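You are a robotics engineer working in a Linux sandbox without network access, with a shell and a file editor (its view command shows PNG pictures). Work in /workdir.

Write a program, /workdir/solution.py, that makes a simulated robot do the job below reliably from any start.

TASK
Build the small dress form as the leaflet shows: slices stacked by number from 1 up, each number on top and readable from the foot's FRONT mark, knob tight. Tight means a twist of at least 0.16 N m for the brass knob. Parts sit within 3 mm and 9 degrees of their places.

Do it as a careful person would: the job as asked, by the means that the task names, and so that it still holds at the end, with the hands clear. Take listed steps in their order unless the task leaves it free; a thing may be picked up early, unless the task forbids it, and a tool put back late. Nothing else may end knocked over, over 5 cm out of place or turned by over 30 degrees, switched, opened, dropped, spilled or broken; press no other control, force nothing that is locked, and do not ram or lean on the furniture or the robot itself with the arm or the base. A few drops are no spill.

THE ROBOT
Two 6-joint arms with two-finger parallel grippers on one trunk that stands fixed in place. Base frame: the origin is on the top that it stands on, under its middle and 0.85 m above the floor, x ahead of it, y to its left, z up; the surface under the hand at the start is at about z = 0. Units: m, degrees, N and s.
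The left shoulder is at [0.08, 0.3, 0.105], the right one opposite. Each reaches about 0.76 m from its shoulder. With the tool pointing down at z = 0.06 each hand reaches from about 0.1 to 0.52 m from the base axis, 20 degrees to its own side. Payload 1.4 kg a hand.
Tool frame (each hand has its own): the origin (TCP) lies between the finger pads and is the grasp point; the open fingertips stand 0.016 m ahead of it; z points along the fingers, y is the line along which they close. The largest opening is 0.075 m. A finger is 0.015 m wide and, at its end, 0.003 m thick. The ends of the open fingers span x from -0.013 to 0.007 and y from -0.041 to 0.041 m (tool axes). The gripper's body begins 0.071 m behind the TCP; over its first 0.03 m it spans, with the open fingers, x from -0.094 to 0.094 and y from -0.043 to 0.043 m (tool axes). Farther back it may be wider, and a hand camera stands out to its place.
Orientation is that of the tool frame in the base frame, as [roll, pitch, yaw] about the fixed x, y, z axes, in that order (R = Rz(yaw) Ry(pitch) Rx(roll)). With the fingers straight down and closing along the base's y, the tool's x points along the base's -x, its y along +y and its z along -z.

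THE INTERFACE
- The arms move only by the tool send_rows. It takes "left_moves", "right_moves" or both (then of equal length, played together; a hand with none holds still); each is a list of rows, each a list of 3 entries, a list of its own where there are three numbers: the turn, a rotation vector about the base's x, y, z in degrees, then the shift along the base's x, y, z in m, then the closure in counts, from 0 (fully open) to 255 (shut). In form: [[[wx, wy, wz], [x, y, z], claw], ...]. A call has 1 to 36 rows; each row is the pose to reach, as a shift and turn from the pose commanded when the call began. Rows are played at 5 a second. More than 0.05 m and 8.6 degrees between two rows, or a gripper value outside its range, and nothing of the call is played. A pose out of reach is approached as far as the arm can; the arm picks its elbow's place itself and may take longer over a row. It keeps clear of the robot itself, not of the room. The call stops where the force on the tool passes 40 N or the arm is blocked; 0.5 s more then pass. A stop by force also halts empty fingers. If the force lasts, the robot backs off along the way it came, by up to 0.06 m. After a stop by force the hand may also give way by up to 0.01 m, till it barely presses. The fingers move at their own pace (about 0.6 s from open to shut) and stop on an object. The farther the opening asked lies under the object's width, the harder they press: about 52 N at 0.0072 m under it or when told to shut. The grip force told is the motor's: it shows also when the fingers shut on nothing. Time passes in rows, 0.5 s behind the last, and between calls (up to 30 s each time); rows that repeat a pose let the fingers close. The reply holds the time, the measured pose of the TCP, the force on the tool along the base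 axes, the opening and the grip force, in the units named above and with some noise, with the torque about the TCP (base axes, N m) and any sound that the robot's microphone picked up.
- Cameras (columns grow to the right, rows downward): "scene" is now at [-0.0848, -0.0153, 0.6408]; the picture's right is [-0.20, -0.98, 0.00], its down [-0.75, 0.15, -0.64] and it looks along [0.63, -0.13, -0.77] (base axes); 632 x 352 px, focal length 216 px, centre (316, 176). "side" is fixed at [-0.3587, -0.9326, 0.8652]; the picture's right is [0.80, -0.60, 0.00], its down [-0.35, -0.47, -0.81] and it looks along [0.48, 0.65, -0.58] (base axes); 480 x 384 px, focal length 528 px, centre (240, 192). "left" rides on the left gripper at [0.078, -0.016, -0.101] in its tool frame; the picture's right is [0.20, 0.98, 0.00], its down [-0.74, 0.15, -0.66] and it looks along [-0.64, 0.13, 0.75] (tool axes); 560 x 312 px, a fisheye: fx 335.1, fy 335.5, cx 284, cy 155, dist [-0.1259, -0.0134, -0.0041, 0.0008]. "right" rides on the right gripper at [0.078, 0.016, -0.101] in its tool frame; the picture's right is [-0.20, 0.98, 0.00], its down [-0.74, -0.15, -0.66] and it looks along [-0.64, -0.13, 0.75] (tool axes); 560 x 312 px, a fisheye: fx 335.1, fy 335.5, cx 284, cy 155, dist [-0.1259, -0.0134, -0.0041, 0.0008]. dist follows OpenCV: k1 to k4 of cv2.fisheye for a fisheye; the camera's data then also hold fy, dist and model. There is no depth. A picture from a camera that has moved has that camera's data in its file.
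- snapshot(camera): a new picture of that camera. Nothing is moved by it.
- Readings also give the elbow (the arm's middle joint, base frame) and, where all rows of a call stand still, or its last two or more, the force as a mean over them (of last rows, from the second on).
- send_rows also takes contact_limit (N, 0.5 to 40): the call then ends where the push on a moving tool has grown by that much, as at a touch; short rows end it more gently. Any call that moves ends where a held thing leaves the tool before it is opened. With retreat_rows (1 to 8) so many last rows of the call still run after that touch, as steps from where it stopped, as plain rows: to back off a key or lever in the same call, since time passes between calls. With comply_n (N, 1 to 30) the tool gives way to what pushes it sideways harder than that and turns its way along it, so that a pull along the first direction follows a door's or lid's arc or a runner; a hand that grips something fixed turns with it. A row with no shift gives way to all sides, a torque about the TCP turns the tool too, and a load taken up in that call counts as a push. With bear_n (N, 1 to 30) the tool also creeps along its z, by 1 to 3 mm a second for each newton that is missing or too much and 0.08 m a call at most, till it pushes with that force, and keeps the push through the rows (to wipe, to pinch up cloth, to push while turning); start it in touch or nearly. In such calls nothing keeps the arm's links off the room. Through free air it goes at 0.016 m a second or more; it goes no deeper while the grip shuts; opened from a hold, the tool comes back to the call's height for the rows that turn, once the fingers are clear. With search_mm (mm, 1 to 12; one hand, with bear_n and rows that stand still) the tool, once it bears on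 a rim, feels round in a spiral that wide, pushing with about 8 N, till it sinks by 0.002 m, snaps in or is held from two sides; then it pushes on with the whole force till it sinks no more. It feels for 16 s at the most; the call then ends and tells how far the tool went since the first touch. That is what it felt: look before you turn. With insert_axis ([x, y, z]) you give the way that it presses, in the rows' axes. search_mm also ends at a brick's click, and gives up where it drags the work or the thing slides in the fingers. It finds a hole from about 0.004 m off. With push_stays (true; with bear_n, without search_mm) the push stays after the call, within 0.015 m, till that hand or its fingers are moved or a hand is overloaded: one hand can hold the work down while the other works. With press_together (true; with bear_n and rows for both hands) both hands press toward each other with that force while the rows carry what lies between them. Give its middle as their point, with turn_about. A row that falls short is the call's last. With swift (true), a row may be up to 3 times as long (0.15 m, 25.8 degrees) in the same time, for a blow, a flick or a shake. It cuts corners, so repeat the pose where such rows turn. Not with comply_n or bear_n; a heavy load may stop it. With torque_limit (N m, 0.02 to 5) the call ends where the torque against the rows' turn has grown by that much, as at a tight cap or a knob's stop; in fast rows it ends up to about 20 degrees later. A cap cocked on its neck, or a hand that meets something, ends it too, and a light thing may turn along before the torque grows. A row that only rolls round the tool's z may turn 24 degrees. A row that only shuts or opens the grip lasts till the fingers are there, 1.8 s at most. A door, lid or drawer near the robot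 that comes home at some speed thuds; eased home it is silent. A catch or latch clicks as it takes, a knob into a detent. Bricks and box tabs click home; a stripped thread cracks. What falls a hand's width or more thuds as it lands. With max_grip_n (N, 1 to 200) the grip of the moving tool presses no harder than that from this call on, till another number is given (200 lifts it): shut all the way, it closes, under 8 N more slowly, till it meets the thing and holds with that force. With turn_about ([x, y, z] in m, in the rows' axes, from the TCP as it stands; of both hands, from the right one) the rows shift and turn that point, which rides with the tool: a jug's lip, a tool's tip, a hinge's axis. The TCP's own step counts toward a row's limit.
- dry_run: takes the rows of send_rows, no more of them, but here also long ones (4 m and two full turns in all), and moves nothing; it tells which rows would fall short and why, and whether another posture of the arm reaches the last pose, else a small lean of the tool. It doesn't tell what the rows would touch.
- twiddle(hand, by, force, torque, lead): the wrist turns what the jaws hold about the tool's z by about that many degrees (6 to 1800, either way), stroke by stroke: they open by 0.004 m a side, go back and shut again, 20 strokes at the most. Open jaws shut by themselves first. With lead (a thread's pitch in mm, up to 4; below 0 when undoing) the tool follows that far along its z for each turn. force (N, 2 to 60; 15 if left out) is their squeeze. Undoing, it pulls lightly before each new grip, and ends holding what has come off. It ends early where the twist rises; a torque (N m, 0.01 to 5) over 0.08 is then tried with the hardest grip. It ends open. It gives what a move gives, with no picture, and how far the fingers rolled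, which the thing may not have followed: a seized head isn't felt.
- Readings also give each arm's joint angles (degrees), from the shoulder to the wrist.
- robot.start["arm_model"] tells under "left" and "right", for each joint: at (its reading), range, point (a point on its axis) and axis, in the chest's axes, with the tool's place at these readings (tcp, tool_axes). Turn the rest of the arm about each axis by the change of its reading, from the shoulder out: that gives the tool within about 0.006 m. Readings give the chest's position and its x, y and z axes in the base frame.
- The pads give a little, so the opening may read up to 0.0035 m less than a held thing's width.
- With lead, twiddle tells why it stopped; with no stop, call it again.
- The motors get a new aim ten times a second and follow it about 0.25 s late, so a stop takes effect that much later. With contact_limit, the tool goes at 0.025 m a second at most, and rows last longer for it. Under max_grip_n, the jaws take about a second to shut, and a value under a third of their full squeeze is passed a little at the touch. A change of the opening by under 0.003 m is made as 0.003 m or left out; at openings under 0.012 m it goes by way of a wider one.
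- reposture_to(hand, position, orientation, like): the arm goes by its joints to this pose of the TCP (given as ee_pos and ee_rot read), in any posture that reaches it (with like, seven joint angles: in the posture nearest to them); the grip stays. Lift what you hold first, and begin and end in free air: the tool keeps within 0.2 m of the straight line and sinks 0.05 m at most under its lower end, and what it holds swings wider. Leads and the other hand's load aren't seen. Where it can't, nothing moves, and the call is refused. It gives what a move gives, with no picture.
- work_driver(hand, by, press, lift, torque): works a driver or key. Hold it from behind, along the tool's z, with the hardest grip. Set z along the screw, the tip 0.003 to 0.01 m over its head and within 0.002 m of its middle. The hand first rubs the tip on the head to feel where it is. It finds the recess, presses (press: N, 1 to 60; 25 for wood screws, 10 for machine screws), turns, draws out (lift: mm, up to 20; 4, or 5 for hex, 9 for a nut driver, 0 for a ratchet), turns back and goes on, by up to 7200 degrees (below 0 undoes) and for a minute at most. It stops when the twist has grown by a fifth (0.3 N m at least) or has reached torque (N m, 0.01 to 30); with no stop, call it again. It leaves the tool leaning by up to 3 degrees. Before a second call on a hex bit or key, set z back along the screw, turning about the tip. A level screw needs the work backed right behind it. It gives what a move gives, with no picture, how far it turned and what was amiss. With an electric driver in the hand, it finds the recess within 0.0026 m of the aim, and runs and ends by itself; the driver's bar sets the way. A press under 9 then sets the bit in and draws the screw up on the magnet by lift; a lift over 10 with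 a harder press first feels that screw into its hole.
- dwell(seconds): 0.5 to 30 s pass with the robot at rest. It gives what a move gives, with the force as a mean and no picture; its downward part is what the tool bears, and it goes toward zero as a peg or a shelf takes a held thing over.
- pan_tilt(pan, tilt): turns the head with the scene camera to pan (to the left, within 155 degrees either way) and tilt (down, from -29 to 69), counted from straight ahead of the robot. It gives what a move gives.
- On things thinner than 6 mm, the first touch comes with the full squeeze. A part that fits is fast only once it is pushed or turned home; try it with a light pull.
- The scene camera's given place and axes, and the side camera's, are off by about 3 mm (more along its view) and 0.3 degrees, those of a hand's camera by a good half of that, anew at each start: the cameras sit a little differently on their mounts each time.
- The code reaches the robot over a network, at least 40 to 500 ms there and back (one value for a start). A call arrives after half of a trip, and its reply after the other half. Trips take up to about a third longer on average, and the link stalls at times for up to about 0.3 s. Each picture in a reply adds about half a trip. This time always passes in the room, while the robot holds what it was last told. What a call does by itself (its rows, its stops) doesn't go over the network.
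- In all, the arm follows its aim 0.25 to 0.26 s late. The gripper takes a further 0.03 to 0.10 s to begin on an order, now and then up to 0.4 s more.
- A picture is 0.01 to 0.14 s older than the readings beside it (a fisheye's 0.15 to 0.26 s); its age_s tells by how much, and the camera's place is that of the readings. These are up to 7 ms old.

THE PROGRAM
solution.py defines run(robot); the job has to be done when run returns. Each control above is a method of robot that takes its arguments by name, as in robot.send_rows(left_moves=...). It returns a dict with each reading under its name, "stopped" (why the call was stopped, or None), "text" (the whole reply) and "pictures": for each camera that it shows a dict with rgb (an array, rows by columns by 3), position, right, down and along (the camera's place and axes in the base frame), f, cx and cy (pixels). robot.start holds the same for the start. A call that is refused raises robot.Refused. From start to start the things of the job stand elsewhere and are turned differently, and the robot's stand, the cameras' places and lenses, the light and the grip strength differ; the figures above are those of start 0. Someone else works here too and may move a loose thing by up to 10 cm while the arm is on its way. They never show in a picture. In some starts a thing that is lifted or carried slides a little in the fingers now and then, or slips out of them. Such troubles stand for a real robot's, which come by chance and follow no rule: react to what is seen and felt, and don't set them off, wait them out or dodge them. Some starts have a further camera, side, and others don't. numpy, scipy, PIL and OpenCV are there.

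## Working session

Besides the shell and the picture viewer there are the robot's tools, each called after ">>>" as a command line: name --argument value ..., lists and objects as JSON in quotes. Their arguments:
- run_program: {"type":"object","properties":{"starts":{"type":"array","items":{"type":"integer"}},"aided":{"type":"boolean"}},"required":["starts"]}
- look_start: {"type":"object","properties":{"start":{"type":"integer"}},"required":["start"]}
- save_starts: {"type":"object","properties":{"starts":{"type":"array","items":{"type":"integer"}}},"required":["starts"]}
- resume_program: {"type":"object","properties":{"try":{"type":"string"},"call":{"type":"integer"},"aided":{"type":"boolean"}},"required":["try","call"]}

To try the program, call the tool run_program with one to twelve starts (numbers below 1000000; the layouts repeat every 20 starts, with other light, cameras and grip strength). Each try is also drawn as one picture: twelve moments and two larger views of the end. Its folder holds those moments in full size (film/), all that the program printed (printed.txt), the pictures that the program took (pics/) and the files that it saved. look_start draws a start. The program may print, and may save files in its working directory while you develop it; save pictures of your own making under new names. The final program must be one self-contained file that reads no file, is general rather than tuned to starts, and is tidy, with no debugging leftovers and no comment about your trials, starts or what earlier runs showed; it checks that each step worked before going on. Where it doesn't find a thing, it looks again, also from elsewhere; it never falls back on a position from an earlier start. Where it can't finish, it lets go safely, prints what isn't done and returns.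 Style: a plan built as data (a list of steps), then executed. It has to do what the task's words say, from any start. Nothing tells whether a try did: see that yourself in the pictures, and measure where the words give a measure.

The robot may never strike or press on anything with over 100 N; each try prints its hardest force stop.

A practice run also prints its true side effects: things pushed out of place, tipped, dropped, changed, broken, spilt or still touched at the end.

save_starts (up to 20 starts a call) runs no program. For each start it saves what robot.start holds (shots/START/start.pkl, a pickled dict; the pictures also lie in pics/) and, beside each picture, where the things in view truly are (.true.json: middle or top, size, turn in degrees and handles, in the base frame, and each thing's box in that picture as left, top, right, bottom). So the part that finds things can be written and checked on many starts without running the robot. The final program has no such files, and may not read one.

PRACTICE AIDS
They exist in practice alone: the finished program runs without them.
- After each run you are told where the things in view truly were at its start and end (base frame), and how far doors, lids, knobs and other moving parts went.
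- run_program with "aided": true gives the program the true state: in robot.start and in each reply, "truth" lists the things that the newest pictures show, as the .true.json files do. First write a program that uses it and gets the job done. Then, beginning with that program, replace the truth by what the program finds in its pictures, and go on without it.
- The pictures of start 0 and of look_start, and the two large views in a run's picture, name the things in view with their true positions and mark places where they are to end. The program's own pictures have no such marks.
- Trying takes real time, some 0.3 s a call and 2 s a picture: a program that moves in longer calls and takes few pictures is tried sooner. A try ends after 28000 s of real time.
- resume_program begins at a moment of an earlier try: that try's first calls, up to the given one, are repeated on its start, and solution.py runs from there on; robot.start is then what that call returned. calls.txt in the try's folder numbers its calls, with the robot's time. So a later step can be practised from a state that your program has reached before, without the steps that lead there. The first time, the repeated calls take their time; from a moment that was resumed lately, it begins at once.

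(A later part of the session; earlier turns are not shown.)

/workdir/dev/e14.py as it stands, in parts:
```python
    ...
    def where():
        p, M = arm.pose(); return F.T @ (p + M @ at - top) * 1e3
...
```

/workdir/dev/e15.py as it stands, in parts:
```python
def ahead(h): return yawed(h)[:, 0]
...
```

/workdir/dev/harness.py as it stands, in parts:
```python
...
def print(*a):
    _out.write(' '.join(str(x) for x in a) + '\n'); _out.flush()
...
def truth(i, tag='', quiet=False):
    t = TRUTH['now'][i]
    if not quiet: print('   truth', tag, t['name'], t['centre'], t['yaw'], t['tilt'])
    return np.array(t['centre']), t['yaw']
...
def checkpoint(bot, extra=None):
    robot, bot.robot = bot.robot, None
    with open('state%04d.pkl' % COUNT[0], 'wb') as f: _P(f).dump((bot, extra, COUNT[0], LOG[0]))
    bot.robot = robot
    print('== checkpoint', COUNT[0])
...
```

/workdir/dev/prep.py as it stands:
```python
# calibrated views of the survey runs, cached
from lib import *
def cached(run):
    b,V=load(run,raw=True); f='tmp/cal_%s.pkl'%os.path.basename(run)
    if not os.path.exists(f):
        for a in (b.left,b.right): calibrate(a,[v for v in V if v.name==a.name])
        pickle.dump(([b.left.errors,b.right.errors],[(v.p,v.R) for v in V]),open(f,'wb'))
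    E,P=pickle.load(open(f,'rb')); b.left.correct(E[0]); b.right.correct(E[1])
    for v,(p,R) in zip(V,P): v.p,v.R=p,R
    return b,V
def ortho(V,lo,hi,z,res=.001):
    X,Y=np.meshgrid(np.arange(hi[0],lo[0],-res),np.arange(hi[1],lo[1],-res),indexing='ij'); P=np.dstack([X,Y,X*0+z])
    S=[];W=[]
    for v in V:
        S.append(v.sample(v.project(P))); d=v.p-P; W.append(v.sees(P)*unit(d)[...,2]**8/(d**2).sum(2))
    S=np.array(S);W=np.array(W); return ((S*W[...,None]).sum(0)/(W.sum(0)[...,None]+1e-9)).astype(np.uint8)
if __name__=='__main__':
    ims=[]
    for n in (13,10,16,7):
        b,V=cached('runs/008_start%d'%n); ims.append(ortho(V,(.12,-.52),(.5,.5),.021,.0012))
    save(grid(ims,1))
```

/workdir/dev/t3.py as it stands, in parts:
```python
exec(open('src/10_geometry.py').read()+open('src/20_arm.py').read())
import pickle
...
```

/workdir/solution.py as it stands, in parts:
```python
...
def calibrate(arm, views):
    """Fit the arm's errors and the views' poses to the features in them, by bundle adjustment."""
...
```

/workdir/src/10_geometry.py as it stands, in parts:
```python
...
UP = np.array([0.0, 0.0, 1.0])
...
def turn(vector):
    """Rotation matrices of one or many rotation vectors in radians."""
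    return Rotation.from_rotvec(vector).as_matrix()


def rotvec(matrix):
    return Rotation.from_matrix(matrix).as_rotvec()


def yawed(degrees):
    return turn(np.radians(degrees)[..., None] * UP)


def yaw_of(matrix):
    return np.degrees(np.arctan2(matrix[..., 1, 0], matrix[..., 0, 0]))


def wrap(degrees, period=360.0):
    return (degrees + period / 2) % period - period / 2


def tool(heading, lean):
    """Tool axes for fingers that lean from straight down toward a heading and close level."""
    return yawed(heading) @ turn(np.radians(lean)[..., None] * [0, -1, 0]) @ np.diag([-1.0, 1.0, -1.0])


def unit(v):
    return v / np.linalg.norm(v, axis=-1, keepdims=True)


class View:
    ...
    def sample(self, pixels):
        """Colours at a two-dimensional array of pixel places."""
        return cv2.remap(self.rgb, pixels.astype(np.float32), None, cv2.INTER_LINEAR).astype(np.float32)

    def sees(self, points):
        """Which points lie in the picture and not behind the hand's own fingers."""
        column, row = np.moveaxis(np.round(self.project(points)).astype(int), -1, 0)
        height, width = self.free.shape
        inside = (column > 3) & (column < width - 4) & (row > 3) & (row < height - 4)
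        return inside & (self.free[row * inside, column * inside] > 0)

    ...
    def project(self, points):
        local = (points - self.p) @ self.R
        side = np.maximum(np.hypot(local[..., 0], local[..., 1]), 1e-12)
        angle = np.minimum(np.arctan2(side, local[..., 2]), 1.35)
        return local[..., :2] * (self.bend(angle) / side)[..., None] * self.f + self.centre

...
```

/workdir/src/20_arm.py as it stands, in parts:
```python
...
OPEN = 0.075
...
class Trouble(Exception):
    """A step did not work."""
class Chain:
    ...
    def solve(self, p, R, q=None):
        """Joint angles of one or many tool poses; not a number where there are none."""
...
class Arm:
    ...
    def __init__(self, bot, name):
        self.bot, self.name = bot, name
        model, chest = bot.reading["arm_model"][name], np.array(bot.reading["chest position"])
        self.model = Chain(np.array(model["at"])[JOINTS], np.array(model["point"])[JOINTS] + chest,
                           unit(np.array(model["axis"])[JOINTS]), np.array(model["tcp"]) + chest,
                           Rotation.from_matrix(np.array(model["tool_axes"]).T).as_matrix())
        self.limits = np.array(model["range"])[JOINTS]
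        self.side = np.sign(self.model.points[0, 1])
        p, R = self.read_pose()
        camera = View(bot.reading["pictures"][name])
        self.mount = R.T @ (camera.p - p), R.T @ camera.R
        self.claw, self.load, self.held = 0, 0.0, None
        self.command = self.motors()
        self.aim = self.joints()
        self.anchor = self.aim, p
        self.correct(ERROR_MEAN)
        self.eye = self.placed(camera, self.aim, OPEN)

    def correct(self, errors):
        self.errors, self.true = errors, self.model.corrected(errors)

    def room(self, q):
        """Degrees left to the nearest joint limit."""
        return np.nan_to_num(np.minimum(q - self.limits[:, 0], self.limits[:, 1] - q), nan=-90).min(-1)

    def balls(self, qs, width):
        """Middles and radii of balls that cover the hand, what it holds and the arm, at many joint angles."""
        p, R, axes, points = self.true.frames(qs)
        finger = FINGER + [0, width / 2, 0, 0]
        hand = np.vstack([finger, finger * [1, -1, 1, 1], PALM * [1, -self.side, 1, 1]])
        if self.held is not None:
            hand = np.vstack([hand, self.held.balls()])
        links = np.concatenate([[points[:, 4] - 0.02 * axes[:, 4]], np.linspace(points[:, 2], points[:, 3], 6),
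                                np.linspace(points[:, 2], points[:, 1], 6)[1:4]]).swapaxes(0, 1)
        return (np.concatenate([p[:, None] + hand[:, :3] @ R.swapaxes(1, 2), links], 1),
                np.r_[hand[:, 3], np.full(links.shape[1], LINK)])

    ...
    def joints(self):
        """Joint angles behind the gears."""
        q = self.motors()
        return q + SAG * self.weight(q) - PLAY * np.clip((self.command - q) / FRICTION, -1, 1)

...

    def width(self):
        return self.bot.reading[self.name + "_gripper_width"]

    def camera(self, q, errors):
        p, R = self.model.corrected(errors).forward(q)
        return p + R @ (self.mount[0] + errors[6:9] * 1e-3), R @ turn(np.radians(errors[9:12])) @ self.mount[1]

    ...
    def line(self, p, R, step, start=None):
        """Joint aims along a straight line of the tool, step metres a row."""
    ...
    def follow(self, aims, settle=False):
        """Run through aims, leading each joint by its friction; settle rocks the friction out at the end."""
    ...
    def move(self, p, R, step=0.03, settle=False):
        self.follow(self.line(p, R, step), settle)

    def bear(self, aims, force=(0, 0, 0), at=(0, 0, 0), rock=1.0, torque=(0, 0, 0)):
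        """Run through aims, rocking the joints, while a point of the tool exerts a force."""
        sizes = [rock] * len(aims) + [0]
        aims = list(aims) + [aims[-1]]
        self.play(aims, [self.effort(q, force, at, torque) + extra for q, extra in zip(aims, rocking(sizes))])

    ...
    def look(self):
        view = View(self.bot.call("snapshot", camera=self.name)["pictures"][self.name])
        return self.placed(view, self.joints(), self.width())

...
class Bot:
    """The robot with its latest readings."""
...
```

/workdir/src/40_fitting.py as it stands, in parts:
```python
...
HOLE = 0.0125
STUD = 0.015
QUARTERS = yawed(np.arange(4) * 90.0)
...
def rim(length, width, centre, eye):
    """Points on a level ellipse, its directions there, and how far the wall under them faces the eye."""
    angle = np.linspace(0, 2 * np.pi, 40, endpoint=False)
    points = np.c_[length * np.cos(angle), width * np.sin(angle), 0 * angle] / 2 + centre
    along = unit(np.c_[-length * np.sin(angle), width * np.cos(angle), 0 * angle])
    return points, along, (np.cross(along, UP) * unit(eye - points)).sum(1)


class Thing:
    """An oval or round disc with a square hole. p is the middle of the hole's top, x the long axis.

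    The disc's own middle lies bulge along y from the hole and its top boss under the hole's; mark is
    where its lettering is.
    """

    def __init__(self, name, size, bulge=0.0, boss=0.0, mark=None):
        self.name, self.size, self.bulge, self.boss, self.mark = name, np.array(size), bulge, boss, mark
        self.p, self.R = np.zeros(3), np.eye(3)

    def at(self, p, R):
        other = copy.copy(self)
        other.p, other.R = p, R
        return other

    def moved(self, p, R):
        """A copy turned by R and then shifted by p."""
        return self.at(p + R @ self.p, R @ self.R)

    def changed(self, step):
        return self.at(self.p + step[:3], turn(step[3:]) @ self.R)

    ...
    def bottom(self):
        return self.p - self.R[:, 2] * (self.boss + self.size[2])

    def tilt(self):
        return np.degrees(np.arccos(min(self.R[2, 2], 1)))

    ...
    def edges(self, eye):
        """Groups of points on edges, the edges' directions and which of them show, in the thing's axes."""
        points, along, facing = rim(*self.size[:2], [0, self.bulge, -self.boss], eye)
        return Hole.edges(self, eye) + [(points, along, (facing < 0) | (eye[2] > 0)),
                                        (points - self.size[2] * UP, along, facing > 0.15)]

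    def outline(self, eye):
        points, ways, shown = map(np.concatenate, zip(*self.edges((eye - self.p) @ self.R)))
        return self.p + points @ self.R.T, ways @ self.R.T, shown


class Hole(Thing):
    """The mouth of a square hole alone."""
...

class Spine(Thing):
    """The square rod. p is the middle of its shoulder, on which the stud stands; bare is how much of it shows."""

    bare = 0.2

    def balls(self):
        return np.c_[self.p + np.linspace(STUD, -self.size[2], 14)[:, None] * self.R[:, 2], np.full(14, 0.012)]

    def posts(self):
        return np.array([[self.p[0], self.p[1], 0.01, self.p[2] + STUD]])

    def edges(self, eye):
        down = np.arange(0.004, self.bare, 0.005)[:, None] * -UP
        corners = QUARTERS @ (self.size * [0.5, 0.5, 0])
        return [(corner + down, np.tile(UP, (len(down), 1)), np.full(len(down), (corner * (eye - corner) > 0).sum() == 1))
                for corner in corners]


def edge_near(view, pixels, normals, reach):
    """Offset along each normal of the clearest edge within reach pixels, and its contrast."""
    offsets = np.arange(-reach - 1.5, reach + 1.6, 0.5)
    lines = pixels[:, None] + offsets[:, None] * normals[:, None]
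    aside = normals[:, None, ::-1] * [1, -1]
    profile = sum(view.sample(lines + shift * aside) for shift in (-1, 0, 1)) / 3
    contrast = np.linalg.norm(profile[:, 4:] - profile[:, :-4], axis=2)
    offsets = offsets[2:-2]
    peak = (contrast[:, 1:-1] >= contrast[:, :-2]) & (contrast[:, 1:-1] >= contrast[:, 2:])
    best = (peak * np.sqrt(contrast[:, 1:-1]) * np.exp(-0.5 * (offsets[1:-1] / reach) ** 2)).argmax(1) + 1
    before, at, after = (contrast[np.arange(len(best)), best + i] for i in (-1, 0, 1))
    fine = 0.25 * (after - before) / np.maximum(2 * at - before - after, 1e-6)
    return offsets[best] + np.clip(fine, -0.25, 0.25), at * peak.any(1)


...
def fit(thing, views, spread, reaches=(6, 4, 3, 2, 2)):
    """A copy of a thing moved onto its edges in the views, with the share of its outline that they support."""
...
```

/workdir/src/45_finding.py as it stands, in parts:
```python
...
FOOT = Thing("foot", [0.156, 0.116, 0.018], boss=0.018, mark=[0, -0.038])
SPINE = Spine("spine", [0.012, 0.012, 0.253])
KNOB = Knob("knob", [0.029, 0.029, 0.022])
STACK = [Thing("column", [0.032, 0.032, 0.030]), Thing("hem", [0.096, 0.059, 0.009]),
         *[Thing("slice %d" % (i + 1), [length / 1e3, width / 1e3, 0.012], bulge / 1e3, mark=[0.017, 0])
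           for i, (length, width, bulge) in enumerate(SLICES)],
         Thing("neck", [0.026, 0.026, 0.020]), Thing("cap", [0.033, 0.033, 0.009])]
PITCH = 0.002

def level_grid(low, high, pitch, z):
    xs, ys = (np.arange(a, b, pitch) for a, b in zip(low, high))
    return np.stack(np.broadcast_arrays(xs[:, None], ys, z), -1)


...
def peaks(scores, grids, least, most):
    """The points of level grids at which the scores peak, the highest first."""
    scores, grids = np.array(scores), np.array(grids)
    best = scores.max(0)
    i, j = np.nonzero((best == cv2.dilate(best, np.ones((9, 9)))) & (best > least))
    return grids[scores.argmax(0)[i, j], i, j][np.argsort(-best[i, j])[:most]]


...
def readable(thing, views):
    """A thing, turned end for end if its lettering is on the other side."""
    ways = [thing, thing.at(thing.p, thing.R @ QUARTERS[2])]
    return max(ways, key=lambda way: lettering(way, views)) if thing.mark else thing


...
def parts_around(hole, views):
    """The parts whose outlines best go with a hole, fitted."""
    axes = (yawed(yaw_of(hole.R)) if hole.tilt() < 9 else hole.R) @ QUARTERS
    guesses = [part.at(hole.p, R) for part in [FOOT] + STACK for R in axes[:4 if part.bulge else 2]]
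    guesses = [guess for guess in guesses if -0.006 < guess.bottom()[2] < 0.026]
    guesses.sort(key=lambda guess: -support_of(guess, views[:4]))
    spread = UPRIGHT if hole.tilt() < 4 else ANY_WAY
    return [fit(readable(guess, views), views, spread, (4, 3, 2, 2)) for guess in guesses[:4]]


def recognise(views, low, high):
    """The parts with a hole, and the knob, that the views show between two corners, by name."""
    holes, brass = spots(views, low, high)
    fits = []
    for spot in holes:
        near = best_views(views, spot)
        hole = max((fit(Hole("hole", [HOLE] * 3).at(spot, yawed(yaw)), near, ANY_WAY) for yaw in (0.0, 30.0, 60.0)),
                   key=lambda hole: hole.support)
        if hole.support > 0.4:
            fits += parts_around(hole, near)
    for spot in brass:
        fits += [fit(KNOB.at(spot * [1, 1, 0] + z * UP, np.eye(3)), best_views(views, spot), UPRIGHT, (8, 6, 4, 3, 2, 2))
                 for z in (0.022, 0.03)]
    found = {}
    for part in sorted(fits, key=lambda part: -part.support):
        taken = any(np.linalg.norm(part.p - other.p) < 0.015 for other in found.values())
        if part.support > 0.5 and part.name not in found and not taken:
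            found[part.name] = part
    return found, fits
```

View /workdir/tmp/m0.png

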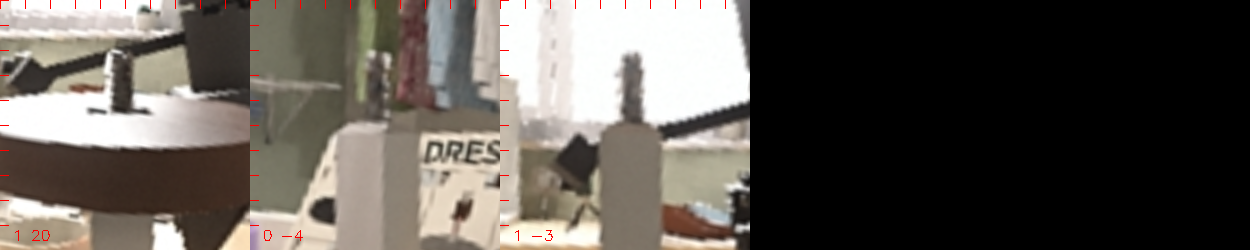

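```bash
cd /workdir; python3 - <<'E'
s=open('src/40_fitting.py').read()
s=s.replace("STUD = 0.015","STUD = 0.0145")
s=s.replace('''class Thing:
''','''def flanks(points, facing, depths):
    """The two upright edges under a rim at which its wall turns away from the eye."""
    turning = np.flatnonzero((facing > 0) != np.roll(facing > 0, 1))
    lines = (points[turning, None] - np.array(depths)[:, None] * UP).reshape(-1, 3)
    return lines, np.tile(UP, (len(lines), 1)), np.full(len(lines), facing.max() > 0.5)


class Thing:
''',1)
s=s.replace('''        return Hole.edges(self, eye) + [(points, along, (facing < 0) | (eye[2] > 0)),
                                        (points - self.size[2] * UP, along, facing > 0.15)]''','''        return Hole.edges(self, eye) + [(points, along, (facing < -0.15) | (facing > 0.15) & (eye[2] > 0) | (eye[2] > 0.05)),
                                        (points - self.size[2] * UP, along, facing > 0.15),
                                        flanks(points, facing, np.arange(0.0025, self.size[2] - 0.002, 0.002))]''')
s=s.replace("(facing < -0.15) | (facing > 0.15) & (eye[2] > 0) | (eye[2] > 0.05)","(facing > 0.15) | (unit(eye)[2] > 0.06)")
old=s[s.index("class Spine(Thing):"):s.index("def edge_near")]
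new='''class Spine(Thing):
    """The square rod. p is the middle of its shoulder, on which the stud stands; bare is how much of it
    shows, and parts are what it carries, placed in its own axes."""

    bare, parts = 0.2, ()

    def balls(self):
        return np.c_[self.p + np.linspace(STUD, -self.size[2], 14)[:, None] * self.R[:, 2], np.full(14, 0.012)]

    def posts(self):
        return np.array([[self.p[0], self.p[1], 0.01, self.p[2] + STUD]])

    def edges(self, eye):
        down = np.arange(0.004, self.bare, 0.004)[:, None] * -UP
        rod = [(corner + down, np.tile(UP, (len(down), 1)), np.full(len(down), (corner * (eye - corner) > 0).sum() == 1))
               for corner in QUARTERS @ (self.size * [0.5, 0.5, 0])]
        tip, along, facing = rim(0.005, 0.005, STUD * UP, eye)
        stud = [flanks(tip, facing, [0.003, 0.006, 0.009, 0.012]), (tip, along, facing < -0.93)]
        return rod + stud + [part.outline(eye) for part in self.parts[-2:]]


'''
s=s.replace(old,new)
open('src/40_fitting.py','w').write(s)

s=open('src/45_finding.py').read()
s=s.replace("for part in [FOOT] + STACK for R in axes[:4 if part.bulge else 2]]\n    guesses = [guess for guess in guesses if -0.006 < guess.bottom()[2] < 0.026]",
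"for part in [FOOT] + STACK for R in axes[:4 if part.bulge else 2]]\n    guesses = [guess for guess in guesses if -0.008 < guess.bottom()[2] < 0.03 and (guess.round() or guess.tilt() < 20)]")
s=s.replace("    return found, fits\n",'''    return found


def find_spine(views, low, high):
    """The spine standing between two corners: even between two upright edges, from wherever it is seen."""
    grid, total, weights = level_grid(low, high, 0.003, 0.0), 0, 12
    axis = grid[..., None, :] + np.linspace(0.06, 0.16, 6)[:, None] * UP
    for view in views:
        across = unit(np.cross(axis - view.p, UP))
        colours = [view.sample(view.project(axis + aside * across).reshape(len(grid), -1, 2)).reshape(axis.shape)
                   for aside in (-0.011, -0.0035, 0.0035, 0.011)]
        left, within, right = np.sqrt(np.linalg.norm(np.diff(colours, axis=0), axis=-1))
        seen = view.sees(axis)
        total, weights = total + (seen * (np.minimum(left, right) - within)).sum(2), weights + seen.sum(2)
    guesses = [SPINE.at(spot + (MAT + SPINE.size[2]) * UP, yawed(yaw))
               for spot in peaks([total / weights], [grid], 0, 4) for yaw in (0.0, 30.0, 60.0)]
    fits = [fit(guess, views, [0.005, 0.005, 0, 0.005, 0.005, 0.2]) for guess in guesses]
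    return max((spine for spine in fits if spine.support > 0.5), key=lambda spine: spine.support, default=None)
''')
s=s.replace("PITCH = 0.002","MAT = 0.008\nPITCH = 0.002")
open('src/45_finding.py','w').write(s)
s=open('src/40_fitting.py').read()
s=s.replace('''    def tilt(self):''','''    def round(self):
        return self.size[0] == self.size[1]

    def tilt(self):''')
open('src/40_fitting.py','w').write(s)
E
cat > dev/t25.py <<'E'
from prep import *
import time
for run in sys.argv[1:]:
    b,V=cached('runs/'+run); t=time.time(); W=[v for v in V if v.name=='right'][:16]
    s=find_spine(W,(.13,-.49),(.47,.04)); print(run,'%.1f'%(time.time()-t),s and (s.p*1e3,yaw_of(s.R),s.tilt(),s.support),V[-1].truth[1]['centre'], 'left:',find_spine([v for v in V if v.name=='left'][:16],(.13,-.04),(.47,.49)))
    F=recognise(W,(.13,-.49),(.47,.04)); print('    ',{k:round(float(f.support),2) for k,f in F.items()})
E
(python3 dev/t25.py 017_start10{3,4,7,9}  > tmp/a.txt 2>&1 &  python3 dev/t25.py 017_start11{1,6,8} > tmp/b.txt 2>&1; wait); cat tmp/a.txt tmp/b.txt
```

```text
017_start103 1.4 (array([ 392.67, -430.92,  261.  ]), np.float64(-31.073989146895425), np.float64(0.054011392026854024), np.float64(0.74)) [0.39, -0.427, 0.142] left: None
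     {'slice 5': 0.98, 'slice 11': 0.98, 'hem': 0.98, 'slice 2': 0.98, 'neck': 0.98, 'slice 9': 0.96, 'cap': 0.94, 'column': 0.94, 'foot': 0.84, 'knob': 0.79}
017_start104 1.5 (array([ 388.92, -426.92,  261.  ]), np.float64(-0.7204455034845499), np.float64(0.36703107516693007), np.float64(0.9204545454545454)) [0.39, -0.427, 0.142] left: None
     {'cap': 0.99, 'slice 5': 0.99, 'hem': 0.99, 'slice 11': 0.98, 'neck': 0.98, 'slice 2': 0.98, 'column': 0.97, 'slice 9': 0.95, 'foot': 0.87, 'knob': 0.86}
017_start107 1.7 (array([ 390.3 , -427.85,  261.  ]), np.float64(86.63513570448032), np.float64(0.41387369409632085), np.float64(0.8892045454545454)) [0.39, -0.427, 0.142] left: <lib.Spine object at 0x7f753759de20>
     {'hem': 0.99, 'slice 2': 0.96, 'slice 5': 0.96, 'slice 11': 0.96, 'cap': 0.92, 'foot': 0.87, 'neck': 0.86, 'slice 9': 0.86, 'knob': 0.85}
017_start109 1.3 (array([ 398.99, -420.78,  261.  ]), np.float64(86.60403684466955), np.float64(0.16805803305193512), np.float64(0.9053254437869822)) [0.399, -0.42, 0.142] left: None
     {'neck': 0.99, 'slice 2': 0.98, 'slice 5': 0.97, 'hem': 0.97, 'column': 0.96, 'slice 11': 0.96, 'cap': 0.95, 'slice 9': 0.95, 'foot': 0.9, 'knob': 0.82}
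017_start111 1.6 (array([ 390.69, -425.33,  261.  ]), np.float64(-2.345971175413534), np.float64(0.3999378196518707), np.float64(0.8530612244897959)) [0.39, -0.427, 0.142] left: <lib.Spine object at 0x7f169eadf260>
     {'hem': 0.99, 'cap': 0.97, 'slice 11': 0.96, 'slice 5': 0.95, 'column': 0.93, 'slice 2': 0.93, 'slice 9': 0.91, 'neck': 0.88, 'foot': 0.86, 'knob': 0.75}
017_start116 1.6 (array([ 389.06, -426.15,  261.  ]), np.float64(-2.8259774580883104), np.float64(0.307237688708325), np.float64(0.8762135922330098)) [0.39, -0.427, 0.142] left: None
     {'cap': 1.0, 'slice 2': 0.98, 'slice 11': 0.96, 'hem': 0.96, 'slice 9': 0.92, 'slice 5': 0.92, 'column': 0.88, 'knob': 0.85, 'foot': 0.77, 'neck': 0.77}
017_start118 1.6 (array([ 391.78, -425.78,  261.  ]), np.float64(-1.2425372783722421), np.float64(0.45489172273959144), np.float64(0.8970588235294118)) [0.39, -0.427, 0.142] left: None
     {'slice 2': 0.97, 'cap': 0.96, 'neck': 0.96, 'slice 5': 0.96, 'slice 11': 0.96, 'slice 9': 0.93, 'hem': 0.92, 'knob': 0.86, 'column': 0.84, 'foot': 0.64}
```

```bash
cd /workdir; python3 - <<'E'
s=open('src/45_finding.py').read()
s=s.replace("if spine.support > 0.5)","if spine.support > 0.65)")
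open('src/45_finding.py','w').write(s)
s=open('src/20_arm.py').read()
s=s.replace("np.linspace(points[:, 2], points[:, 1], 6)[1:4]]","[0.8 * points[:, 2] + 0.2 * points[:, 1]]]")
s=s.replace("self.claw, self.load, self.held = 0, 0.0, None","self.claw, self.load = 0, 0.0\n        self.held = self.origin = self.way_out = None")
open('src/20_arm.py','w').write(s)
s=open('src/10_geometry.py').read()
s=s.replace('''def unit(v):''','''def ahead(heading):
    return yawed(heading)[..., 0]


def combinations(*values):
    """One flat array for each list of values, together running through all their combinations."""
    return [a.ravel().astype(float) for a in np.meshgrid(*values, indexing="ij")]


def unit(v):''')
s=s.replace("return turn(np.radians(degrees)[..., None] * UP)","return turn(np.radians(degrees)[..., None] * UP)")
open('src/10_geometry.py','w').write(s)
E
cat > src/50_planning.py <<'E'


# ---------------------------------------------------------------- free paths

EFFORT = np.array([1.0, 1.0, 1.0, 0.6, 0.6, 0.4])       # how much a degree of each joint counts on a path
BODY = [[0.0, 0.0, 0.05, 0.7], [0.06, 0.3, 0.075, 0.18], [0.06, -0.3, 0.075, 0.18]]     # neck and shoulders, as posts
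BENCH = np.array([[-0.15, -0.47], [0.5, 0.47]])         # corners of the work area; things may stand around it
HEADROOM = 0.42                                         # above this, the arms may leave the work area
FLOOR = 0.035                                           # paths stay above whatever lies on the bench
CORNERS = [[0.43, y, 0.12, 0.3] for y in (-0.48, 0.48)]  # left alone until they have been looked at


class Space:
    """What the arms keep clear of: the bench, the things on it, the surroundings and each other."""

    def __init__(self, bot):
        self.bot, self.things, self.unknown = bot, {}, CORNERS
        self.chance = np.random.default_rng(0)

    def other(self, arm):
        return self.bot.right if arm is self.bot.left else self.bot.left

    def gaps(self, points, but=()):
        """From each point to the nearest thing or to the surroundings."""
        posts = np.vstack(BODY + self.unknown + [thing.posts() for name, thing in self.things.items() if name not in but])
        aside = np.linalg.norm(points[..., None, :2] - posts[:, :2], axis=-1) - posts[:, 2]
        above = points[..., None, 2] - posts[:, 3]
        to_posts = np.where((aside > 0) & (above > 0), np.hypot(aside, above), np.maximum(aside, above)).min(-1)
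        inside = np.minimum(points[..., :2] - BENCH[0], BENCH[1] - points[..., :2]).min(-1)
        return np.minimum(to_posts, np.maximum(inside + 0.02, points[..., 2] - HEADROOM))

    def clearance(self, arm, qs, width=None, but=(), floor=FLOOR):
        """The least gap at each set of joint angles."""
        centres, radii = arm.balls(np.atleast_2d(qs), arm.width() if width is None else width)
        other = self.other(arm)
        theirs, their_radii = other.balls(other.aim[None], other.width())
        to_other = (np.linalg.norm(centres[:, :, None] - theirs[0], axis=3) - their_radii).min(2) - 0.02
        return (np.min([self.gaps(centres, but), to_other, centres[..., 2] - floor], 0) - radii).min(1)

    def room_at(self, arm, p, R, **how):
        """Joint angles and clearances of many tool poses; minus one for those out of reach."""
        qs, gaps = arm.true.solve(p, R), np.full(len(p), -1.0)
        reached = arm.room(qs) > 4
        if reached.any():
            gaps[reached] = self.clearance(arm, qs[reached], **how)
        return qs, gaps

    def travel(self, arm, goal, settle=False, margin=0.025):
        """Bring an arm to joint angles on a free path through a roadmap of random postures."""
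        ends = np.array([arm.aim, goal])
        at_ends = self.clearance(arm, ends) - 0.003

        def steps(a, b, size):
            return np.linspace(a, b, int(np.abs((b - a) * EFFORT).max() / size) + 2)[1:]

        def free(qs):
            away = np.linalg.norm((qs[:, None] - ends) * EFFORT, axis=2)
            return self.clearance(arm, qs) > np.minimum(margin, (at_ends + 0.0006 * away).min(1))

        nodes, rng = ends, self.chance
        for count in (0, 150, 500):
            vias = ends[0] + rng.uniform(-0.2, 1.2, (count, 1)) * (goal - ends[0])
            vias = vias + rng.normal(size=(count, 6)) * rng.uniform(5, 30, (count, 1))
            vias = np.clip(vias, arm.limits[:, 0] + 5, arm.limits[:, 1] - 5)
            vias[:, 4] = np.clip(vias[:, 4], 25, 155)
            nodes = np.vstack([nodes, vias[free(vias)]]) if count else nodes
            cost = np.linalg.norm((nodes[:, None] - nodes) * EFFORT, axis=2) + 10
            for _ in range(2 * count + 1):
                length, before = dijkstra(cost, indices=1, return_predecessors=True)
                if np.isinf(length[0]):
                    break
                path = [0]
                while path[-1] != 1:
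                    path.append(before[path[-1]])
                legs = list(zip(path, path[1:]))
                blocked = [(a, b) for a, b in legs if not free(steps(nodes[a], nodes[b], 2.5)).all()]
                if not blocked:
                    aims = [q for a, b in legs for q in [*steps(nodes[a], nodes[b], 5), nodes[b]]]
                    return arm.follow(aims[:-1], settle)
                for a, b in blocked:
                    cost[a, b] = cost[b, a] = np.inf
        raise Trouble("no free path for the %s arm" % arm.name)

    def reach(self, arm, p, R, settle=False):
        q = arm.true.solve(p, R)
        if arm.room(q) < 1:
            raise Trouble("the %s hand cannot reach" % arm.name)
        self.travel(arm, q, settle)

    def park(self, arm):
        p, R = np.array([0.27, 0.3 * arm.side, 0.17]), tool(0.0, 10.0)
        if np.linalg.norm(arm.pose()[0] - p) > 0.03:
            self.reach(arm, p, R)

    def vantages(self, arm, points, count):
        """Postures from which the camera sees the points steeply, closely and from all sides."""
        eye, need, chosen = copy.copy(arm.eye), np.ones(len(points)), []
        for sector in np.linspace(-1, 1, count) * min(100, 18 * count):
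            targets = points[self.chance.choice(len(points), 300, p=need / need.sum())]
            swing, lean, roll, far = self.chance.uniform([-35, -30, -0.3, 0.16], [35, 20, 0.3, 0.28], (300, 4)).T
            R = tool(arm.true.azimuth(targets) + sector + swing, lean) @ turn(roll[:, None] * [1, 0, 0])
            p = targets - R @ arm.mount[0] - far[:, None] * (R @ unit(np.array([-0.4, 0, 1])))
            qs, gaps = self.room_at(arm, p, R)
            options = []
            for q in qs[gaps > 0.03][:40]:
                eye.p, eye.R = arm.camera(q, arm.errors)
                options.append((eye.quality(points), q))
            if options:
                quality, q = max(options, key=lambda option: option[0] @ need)
                need = need * (1 - 0.7 * quality)
                chosen.append(q)
        return chosen
E
cat > src/60_handling.py <<'E'


# ---------------------------------------------------------------- looking for things and moving them

SIDES = {"left": ([0.13, -0.08], [0.47, 0.49]), "right": ([0.13, -0.49], [0.47, 0.06])}
PATCHES = np.array([[x, y] for x in (0.2, 0.38) for y in (-0.38, -0.13, 0.13, 0.38)])
GAPE = 0.018            # how much wider than a thing the fingers open
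RISE = 0.05             # how far above its place a thing is carried to and from
IN_HAND = [0.005, 0.0005, 0.005, 0.02, 0.12, 0.02]


def grasp_of(thing, heading, lean, depth):
    """Tool poses in a thing's own axes, with the fingertips so deep under its top."""
    angle = np.radians(lean)
    tips = 0.016 * np.cos(angle) + 0.007 * np.abs(np.sin(angle))
    behind = 0.008 * np.sin(angle)
    return [0, thing.bulge, 0] + (tips - depth)[..., None] * UP - behind[..., None] * ahead(heading), tool(heading, lean)


class Bench(Space):
    """Knows where the things are, and moves the loose ones about."""

    def __init__(self, bot):
        super().__init__(bot)
        self.fixed = {"foot", "block"}

    def arm_for(self, p):
        return self.bot.left if p[1] > 0 else self.bot.right

    def look_over(self, arm, low, high, count):
        self.park(self.other(arm))
        arm.grip(OPEN)
        views = []
        for q in self.vantages(arm, level_grid(low, high, 0.03, 0.02).reshape(-1, 3), count):
            self.travel(arm, q)
            views.append(arm.look())
        return views

    def remember(self, found):
        for name, thing in found.items():
            known = self.things.get(name)
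            if name not in self.fixed and (known is None or thing.support > 0.7):
                self.things[name] = thing
        note("found", {name: round(float(thing.support), 2) for name, thing in found.items()})

    def survey(self, side):
        """Calibrate an arm on its side of the bench, with the foot's underside as the common zero, and see what is there."""
        arm, (low, high) = getattr(self.bot, side), SIDES[side]
        views = self.look_over(arm, low, high, 16)
        calibrate(arm, views)
        foot = recognise(views, low, high).get("foot")
        if foot is None:
            raise Trouble("the foot was not found")
        shift = self.things.get("foot", foot).p * [1, 1, 0] - foot.bottom()
        arm.correct(arm.errors + np.r_[np.zeros(12), shift * 1e3, 0, 0])
        for view in views:
            view.p = view.p + shift
        self.things.setdefault("foot", foot.moved(shift, np.eye(3)))
        self.remember(recognise(views, low, high))
        spine = None if "spine" in self.things else find_spine(views, low, high)
        if spine is not None:
            self.things["spine"], self.unknown = spine, []
            self.things["block"] = Thing("block", [0.05] * 3).at(spine.p * [1, 1, 0] + 0.05 * UP, np.eye(3))
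        note("survey", side, arm.errors, "shift", shift * 1e3, "foot", foot.p * 1e3, yaw_of(foot.R), spine and (spine.p * 1e3, spine.support))

    def search(self, name):
        """Look for a thing around its last place, then patch by patch."""
        last = self.things.pop(name, self.things["block"]).p[:2]
        for middle in [last, *sorted(PATCHES, key=lambda patch: np.linalg.norm(patch - last))]:
            low, high = np.maximum(middle - 0.13, [0.1, -0.49]), np.minimum(middle + 0.13, [0.49, 0.49])
            self.remember(recognise(self.look_over(self.arm_for(middle), low, high, 6), low, high))
            if name in self.things:
                return
        raise Trouble("the %s was not found" % name)

    def relook(self, arm, name, heading):
        """Look at a loose thing from just above it; if it has gone, find it again and give False."""
        thing = self.things[name]
        self.park(self.other(arm))
        arm.grip(OPEN)
        lean, swing = combinations([0, 20, -15], [0, 20, -20, 45, -45, 90, -90, 180])
        R = tool(heading + swing, lean)
        qs, gaps = self.room_at(arm, thing.p - R @ [-0.03, 0, 0.075], R)
        self.travel(arm, qs[np.argmax(np.minimum(gaps, 0.012))])
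        spread = [0.01, 0.01, 0.002, 0, 0, 0.2] if thing.tilt() < 4 else [0.004, 0.004, 0.002, 0.05, 0.05, 0.1]
        views = [arm.look()]
        seen = max((fit(thing, views, spread, reaches) for reaches in ((12, 8, 5, 3, 2, 2), (5, 3, 2, 2))),
                   key=lambda guess: guess.support)
        note("relook", name, "%.2f" % seen.support, seen.p * 1e3, "%.1f" % yaw_of(seen.R), "by", (seen.p - thing.p) * 1e3, thing=seen)
        if seen.support < 0.6:
            self.search(name)
            return False
        self.things[name] = readable(seen, views)
        return self.things[name].R[:, 0] @ thing.R[:, 0] > 0

    def take(self, arm, name, grasp):
        """Pick a thing up with the tool at a pose given in the thing's axes."""
        thing = self.things[name]
        p, R = thing.p + thing.R @ grasp[0], thing.R @ grasp[1]
        arm.grip(thing.size[1] + GAPE)
        self.reach(arm, p + RISE * thing.R[:, 2], R)
        arm.way_out = p + RISE * thing.R[:, 2], R
        arm.move(p, R, step=0.008, settle=True)
        note("at", name, (arm.pose()[0] - p) * 1e3)
        if np.linalg.norm(arm.pose()[0] - p) > 0.004:
            raise Trouble("the fingers did not get around the %s" % name)
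        self.grip(arm, name)
        self.back_off(arm)

    def grip(self, arm, name):
        """Shut the fingers on a thing, which they centre."""
        thing = self.things[name]
        if abs(arm.grip(0, rows=4) + 0.001 - thing.size[1]) > 0.004:
            raise Trouble("the fingers missed the %s" % name)
        p, R = arm.pose()
        held = thing.moved(-R.T @ p, R.T)
        note("grip", name, arm.width(), held.p * 1e3)
        arm.held, arm.origin = held.moved(held.middle() * [0, -1, 0], np.eye(3)), self.things.pop(name)
        arm.load = thing.weight

    def back_off(self, arm):
        way_out, arm.way_out = arm.way_out, None
        arm.move(*way_out, step=0.012)

    def gauge(self, arm):
        """See how a thing sits in the fingers, where it may have slid."""
        view, (p, R) = arm.look(), arm.pose()
        view.p, view.R = R.T @ (view.p - p), R.T @ view.R
        seen = fit(arm.held, [view], IN_HAND, (8, 5, 3, 2, 2))
        note("gauge", seen.name, "%.2f" % seen.support, (seen.p - arm.held.p) * 1e3, np.degrees(rotvec(seen.R @ arm.held.R.T)), held=seen)
        return seen

    def release(self, arm):
        """Open the fingers and give what they held, placed on the bench."""
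        thing = arm.held.moved(*arm.pose())
        arm.held, arm.load = None, 0.0
        arm.follow([arm.joints()])
        arm.grip(thing.size[1] + GAPE)
        return thing

    def put(self, arm, goal):
        """Set what a hand holds down so that it lies like goal."""
        self.reach(arm, *arm.holding(goal.p + RISE * UP, goal.R))
        seen = self.gauge(arm)
        if seen.support > 0.7 and seen.R[2, 2] < -0.7:
            arm.held = seen
        arm.way_out = arm.holding(goal.p + RISE * UP, goal.R)
        arm.move(*arm.holding(goal.p + 0.003 * UP, goal.R), step=0.01, settle=True)
        arm.bear(arm.line(*arm.holding(goal.p - 0.001 * UP, goal.R), 0.0006), rock=0.7)
        thing = self.release(arm)
        note("put", goal.name, (thing.p - goal.p) * 1e3)
        self.things[goal.name] = goal.at(np.r_[thing.p[:2], goal.p[2]], goal.R)
        self.back_off(arm)

    def transfer(self, arm, thing, p, yaw):
        """The roomiest grasp by which an arm can set a thing upright at p, turned as near to yaw as may be.

        Gives its merit, the grasp and the thing as it would then lie.
        """
        headings, leans = combinations(np.arange(0, 360, 15 if thing.round() else 180), [0, 15, 30, -15])
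        at, axes = grasp_of(thing, headings, leans, min(thing.size[2] - 0.002, 0.016))
        how = dict(width=thing.size[1] + GAPE, but=[thing.name], floor=-1)
        poses = [(thing.p + (at + rise * UP) @ thing.R.T, thing.R @ axes) for rise in (0, RISE / 2, RISE)]
        picking = np.min([self.room_at(arm, *pose, **how)[1] for pose in poses], 0)
        picking[self.room_at(arm, *poses[0], **dict(how, floor=min(thing.bottom()[2], MAT) - 0.012))[1] < picking.clip(max=0.01)] -= 0.004
        options = [(-1.0, None, None)]
        for miss in np.arange(0, 360, 15.0):
            R = yawed(yaw + miss)
            putting = np.min([self.room_at(arm, p + (at + rise * UP) @ R.T, R @ axes, **how)[1] for rise in (0, RISE)], 0)
            merit = np.minimum(np.minimum(picking, putting), 0.008) - 4e-5 * np.abs(leans)
            merit -= 2e-4 * abs(wrap(miss, thing.period()))
            best = np.argmax(np.where(np.minimum(picking, putting) > -0.012, merit, -1))
            options.append((merit[best], (at[best], axes[best]), thing.at(p, R)))
        return max(options, key=lambda option: option[0])

    def carry(self, name, p, yaw):
        """Move a thing to p with whichever arm suits, turning it toward yaw; False if it had to be found again."""
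        arm = self.arm_for(self.things[name].p)
        for arm in (arm, self.other(arm)):
            self.park(self.other(arm))
            merit, grasp, goal = self.transfer(arm, self.things[name], p, yaw)
            if merit > -0.05:
                break
        else:
            raise Trouble("no way to take hold of the %s" % name)
        heading = yaw_of(self.things[name].R @ grasp[1]) + 180
        note("carry", name, arm.name, "merit %.1f" % (merit * 1e3), "heading %.0f" % wrap(heading), "lean %.0f" % np.degrees(np.arcsin(grasp[1][2, 0])), "to yaw %.0f" % yaw_of(goal.R))
        if self.relook(arm, name, heading):
            self.take(arm, name, grasp)
            self.put(arm, goal)
E
python3 - <<'E'
s=open('src/40_fitting.py').read()
s=s.replace("def __init__(self, name, size, bulge=0.0, boss=0.0, mark=None):\n        self.name, self.size, self.bulge, self.boss, self.mark = name, np.array(size), bulge, boss, mark\n",
"def __init__(self, name, size, bulge=0.0, boss=0.0, mark=None, weight=0.2):\n        self.name, self.size, self.bulge, self.boss, self.mark = name, np.array(size), bulge, boss, mark\n        self.weight = weight\n")
s=s.replace('''    def tilt(self):''','''    def period(self):
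        """The least turn about its axis after which the thing is the same again."""
        return 90.0 if self.round() else 360.0 if self.mark else 180.0

    def tilt(self):''')
open('src/40_fitting.py','w').write(s)
s=open('src/45_finding.py').read()
s=s.replace('[0.012, 0.012, 0.253])','[0.012, 0.012, 0.253], weight=1.4)').replace('[0.029, 0.029, 0.022])','[0.029, 0.029, 0.024], weight=0.9)').replace("for z in (0.022, 0.03)","for z in (0.024, 0.032)")
open('src/45_finding.py','w').write(s)
s=open('src/20_arm.py').read()
s=s.replace('''    def width(self):''','''    def holding(self, p, R):
        """The tool's pose that gives the held thing a pose."""
        axes = R @ self.held.R.T
        return p - axes @ self.held.p, axes

    def width(self):''')
open('src/20_arm.py','w').write(s)
E
cat > src/70_building.py <<'E'


# ---------------------------------------------------------------- building the dress form

SOCKET = 0.028          # depth of the foot's socket
LEAN = 57.0             # of a hand that threads: its body then passes beside the spine
STAGES = np.array([[x, y, 0] for x in (0.15, 0.165, 0.41) for y in (0.03, 0.06, 0.0, 0.09, -0.04)])


class Builder(Bench):
    """The steps of the job. The right hand does all the work on the spine.

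    A part taken from above cannot pass down the tall spine. So each is first laid on the knob, which
    serves as a stand until its own turn comes, and is then taken again with a leaning hand.
    """

    def __init__(self, bot):
        super().__init__(bot)
        self.hand, self.stacked = bot.right, []

    def heading(self):
        """The way along the foot in which the hand points when it works on the spine."""
        return 60 + wrap(yaw_of(self.things["foot"].R) - 60, 180)

    def sight(self, height, headings):
        """Look at the spine from the side at a height, and fit it."""
        arm, spine = self.hand, self.things["spine"]
        self.park(self.other(arm))
        arm.grip(OPEN)
        views = []
        for heading in headings:
            back, lean = combinations([0.06, 0.08, 0.1], [55, 45])
            qs, gaps = self.room_at(arm, np.r_[spine.p[:2], height] - back[:, None] * ahead(heading), tool(heading + 0 * lean, lean))
            if gaps.max() > 0.01:
                self.travel(arm, qs[np.argmax(gaps > 0.01)])
                views.append(arm.look())
        planted = "spine" in self.fixed
        x, y, yaw = combinations([0, -0.004, 0.004], [0, -0.004, 0.004], [0] if planted else [0, 0.5, -0.5])
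        spread = [0.004, 0.004, 0.001, 0.01, 0.01, 0.03] if planted else [0.004, 0.004, 0, 0.01, 0.01, 0.2]
        seen = max((fit(spine.changed(step), views, spread) for step in np.c_[x, y, np.zeros((len(x), 3)), yaw]),
                   key=lambda guess: guess.support)
        note("sight", len(views), "%.2f" % seen.support, seen.p * 1e3, "%.1f" % yaw_of(seen.R), "tilt %.1f" % seen.tilt(), "by", (seen.p - spine.p) * 1e3, thing=seen)
        if len(views) < 2 or seen.support < 0.4:
            raise Trouble("the spine was not seen where it should be")
        self.things["spine"] = seen
        return seen

    def plant(self):
        """Stand the spine in the foot's socket."""
        arm = self.hand
        if not self.relook(arm, "foot", self.heading() - 45):
            raise Trouble("the foot has moved")
        azimuth = arm.true.azimuth(self.things["spine"].p)
        spine = self.sight(0.13, azimuth + np.array([-25, 20, 0]))
        heading = azimuth + wrap(yaw_of(spine.R) - azimuth, 90)
        spine.R = spine.R @ yawed(heading - yaw_of(spine.R))
        p, R = spine.bottom() + spine.R @ [-0.008, 0, 0.102], tool(heading, 62.0)
        arm.way_out = p - 0.07 * ahead(heading), R
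        self.reach(arm, *arm.way_out)
        arm.move(p, R, step=0.012, settle=True)
        self.grip(arm, "spine")
        arm.way_out = None
        arm.move(p + 0.03 * UP, R, step=0.005)
        arm.move(p + 0.075 * UP, R, step=0.01)
        self.insert()

    def insert(self):
        """Tilt the spine so that a corner dips into the socket, slide that to the socket's corner and right it."""
        arm, socket, axes = self.hand, self.things["foot"].p, yawed(self.heading())
        end = arm.held.bottom()

        def pose(bottom, tilt=0.0):
            R = axes @ turn(np.radians(tilt) * np.array([-1, 1, 0]))
            return arm.holding(socket + axes @ bottom / 1e3 + arm.held.size[2] * R[:, 2], R)

        def depth():
            return socket[2] - arm.held.moved(*arm.pose()).bottom()[2]

        self.reach(arm, *pose([0, 0, 45]))
        arm.look()
        for offset in np.array([[0, 0, 0], [-2, -2, 0], [2, -2, 0], [-2, 2, 0], [2, 2, 0], [-4, -4, 0]]):
            arm.move(*pose(offset + [-2.5, -2.5, 7], 8), step=0.01, settle=True)
            arm.bear(arm.line(*pose(offset + [-2.5, -2.5, -2], 8), 0.001), rock=0.8)
            arm.bear(arm.line(*pose(offset + [3, 3, -4], 8), 0.0005), axes @ [0.5, 0.5, -0.5], end)
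            arm.bear(arm.line(*pose(offset + [1, 1, -9]), 0.002), axes @ [0.5, 0.5, -0.5], end)
            note("insert", offset, "depth %.1f" % (depth() * 1e3))
            if depth() > 0.005:
                arm.bear(arm.line(*pose(offset + [0, 0, -SOCKET * 1e3]), 0.001), -0.5 * UP, end)
                note("   depth %.1f" % (depth() * 1e3))
                if depth() > 0.018:
                    break
            arm.bear(arm.line(*pose(offset + [0, 0, 15]), 0.002))
        else:
            raise Trouble("the spine did not go into the socket")
        self.release(arm)
        self.things["spine"] = SPINE.at(socket + (SPINE.size[2] - SOCKET) * UP, axes)
        self.fixed.add("spine")
        p, R = arm.pose()
        arm.move(p - 0.07 * axes[:, 0] + 0.02 * UP, R, step=0.012)

    def find_all(self):
        for part in STACK + [KNOB]:
            if part.name not in self.things:
                self.search(part.name)

    def stage(self, name):
        """The freest place and heading for taking a part off the knob, the present place if that will do."""
        place, swing = combinations(np.arange(len(STAGES)), [15, -10, 40])
        p = STAGES[place.astype(int)]
        heading = self.hand.true.azimuth(p) + swing
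        self.park(self.bot.left)
        hand = self.room_at(self.hand, p + 0.036 * UP, tool(heading, LEAN + 0 * swing), width=OPEN, but=["knob", name], floor=-1)[1]
        free = np.minimum(hand, self.gaps(p + 0.01 * UP, but=["knob", name]) - 0.05)
        best = np.argmax(np.minimum(free, 0.012) + 0.008 * (np.linalg.norm((p - self.things["knob"].p)[:, :2], axis=1) < 0.012))
        return p[best], heading[best]

    def lay_out(self, name):
        """Get a part onto the knob (the knob: onto the bench) and give the heading from which the hand takes it."""
        for _ in range(9):
            if not {name, "knob"} <= set(self.things):
                self.find_all()
            place, heading = self.stage(name)
            part, knob = self.things[name], self.things["knob"]
            yaw = heading + yaw_of(self.things["foot"].R) - self.heading()
            on_knob = part is knob or np.linalg.norm(part.bottom() - knob.p) < 0.009
            if np.linalg.norm(knob.bottom() - place) > 0.012:
                self.carry("knob", place + knob.size[2] * UP, 0.0)
            elif not on_knob:
                arm = self.arm_for(part.p)
                if self.relook(arm, "knob", arm.true.azimuth(knob.p)):
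                    self.carry(name, self.things["knob"].p + part.size[2] * UP, yaw)
            elif part is not knob and abs(wrap(yaw_of(part.R) - yaw, part.period())) > 12:
                self.carry(name, knob.p + part.size[2] * UP, yaw)
            elif self.relook(self.hand, name, heading):
                part = self.things[name]
                part.R = part.R @ yawed(wrap(yaw_of(part.R) - yaw, part.period()) - yaw_of(part.R) + yaw)
                return
        raise Trouble("the %s could not be laid out" % name)

    def fetch(self, name):
        """Take a part with a leaning hand."""
        spine = self.things["spine"]
        self.lay_out(name)
        part = self.things[name]
        lean, depth = (52.0, 0.017) if name == "knob" else (LEAN, min(part.size[2] + 0.001, 0.015))
        self.take(self.hand, name, grasp_of(part, self.heading() - yaw_of(self.things["foot"].R), np.array(lean), depth))

    def stack(self, name):
        """Thread a part onto the spine and slide it down onto the one before."""
        arm, foot = self.hand, self.things["foot"]
        spine = self.sight(self.things["spine"].p[2], self.heading() - np.array([90, 45, 0]))
        self.fetch(name)
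        height, under = arm.held.size[2], arm.held.bottom()
        axis = unit(spine.p - foot.p + SOCKET * UP)
        R = turn(np.cross(UP, axis)) @ foot.R
        seat = foot.p[2] + sum(part.size[2] for part in self.stacked) - spine.p[2]

        def pose(level, aside=(0, 0, 0)):
            return arm.holding(spine.p + (level + height) * axis + aside, R)

        def level():
            return arm.held.moved(*arm.pose()).bottom()[2] - spine.p[2]

        def sinks(goal, step):
            """Slide down to a level with a light push; False where the part stops following."""
            while level() > goal + 0.0015:
                before = level()
                aims = arm.line(*pose(max(before - step, goal)), step / 10)
                arm.bear(aims + aims[-1:] * 3, -1.0 * UP, under)
                note("   sink %.1f -> %.1f" % (before * 1e3, level() * 1e3), (arm.held.moved(*arm.pose()).bottom() - spine.p - level() * axis)[:2] * 1e3, arm.bot.reading["right_force"])
                if level() > before - min(step, before - goal) / 3:
                    return False
            return True

        over = pose(STUD + arm.held.size[1] / 2 + 0.006 - height / 2)
        self.reach(arm, *over)
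        self.gauge(arm)
        arm.way_out = over
        for aside in np.array([[0, 0, 0], [3, 0, 0], [-3, 0, 0], [0, 3, 0], [0, -3, 0]]) / 1e3:
            spine.p = spine.p + aside
            arm.move(*pose(STUD + 0.005), step=0.01, settle=True)
            arm.look()
            arm.bear(arm.line(*pose(0.007), 0.002))
            note("   stud %.1f" % (level() * 1e3))
            if level() < 0.0115 and sinks(-0.007, 0.005):
                break
            arm.look()
            arm.bear(arm.line(*pose(STUD + 0.005), 0.003))
            spine.p = spine.p - aside
        else:
            raise Trouble("the %s did not go onto the spine" % name)
        if not sinks(seat + 0.008, 0.04):
            raise Trouble("the %s stuck on the spine" % name)
        sinks(seat - 0.002, 0.01)
        note("   seat %.1f" % ((level() - seat) * 1e3))
        part = self.release(arm).at(spine.p + (seat + height) * axis, R)
        self.things[name] = part
        self.stacked.append(part)
        self.fixed.add(name)
        spine.bare = min(-seat - height, 0.2)
        spine.parts = [part.at((part.p[2] - spine.p[2]) * UP, yawed(yaw_of(foot.R) - yaw_of(spine.R))) for part in self.stacked]
        p, R = arm.pose()
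        arm.way_out = p - 0.075 * ahead(self.heading()) + 0.01 * UP, R
        self.back_off(arm)
        seen = fit(part, [arm.look()], [0.002, 0.002, 0.003, 0.01, 0.01, 0.03])
        note("check", name, "%.2f" % seen.support, (seen.p - part.p) * 1e3, thing=seen)


PLAN = [("survey", "right"), ("survey", "left"), ("plant",), ("find_all",), *[("stack", part.name) for part in STACK]]
E
cat >> dev/harness.py <<'E'
NAMES = ['foot', 'spine', 'column', 'hem'] + ['slice %d' % i for i in range(1, 13)]
def note(*a, thing=None, held=None):
    print('#%d' % COUNT[0], *a)
    t = thing if thing is not None else held
    if t is not None: LOG.append(('fit', COUNT[0], a[0], dict(name=t.name, p=t.p, R=t.R, held=held is not None, bare=getattr(t, 'bare', 0), parts=[(x.name, x.p, x.R) for x in getattr(t, 'parts', ())])))
E
cat > dev/e17.py <<'E'
@guarded
def run(robot):
    b = Bot(robot); B = Builder(b)
    for i, step in enumerate(PLAN):
        print('STEP', i, step, b.reading['time']); getattr(B, step[0])(*step[1:]); checkpoint(b, (B, i + 1))
E
cat src/*.py dev/harness.py dev/e17.py > solution.py; python3 -c "
import ast;ast.parse(open('solution.py').read())"; grep -n "note" dev/lib.py; echo "def note(*a,**k): print(*a)" >> dev/lib.py
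```

```text
(no output)
```

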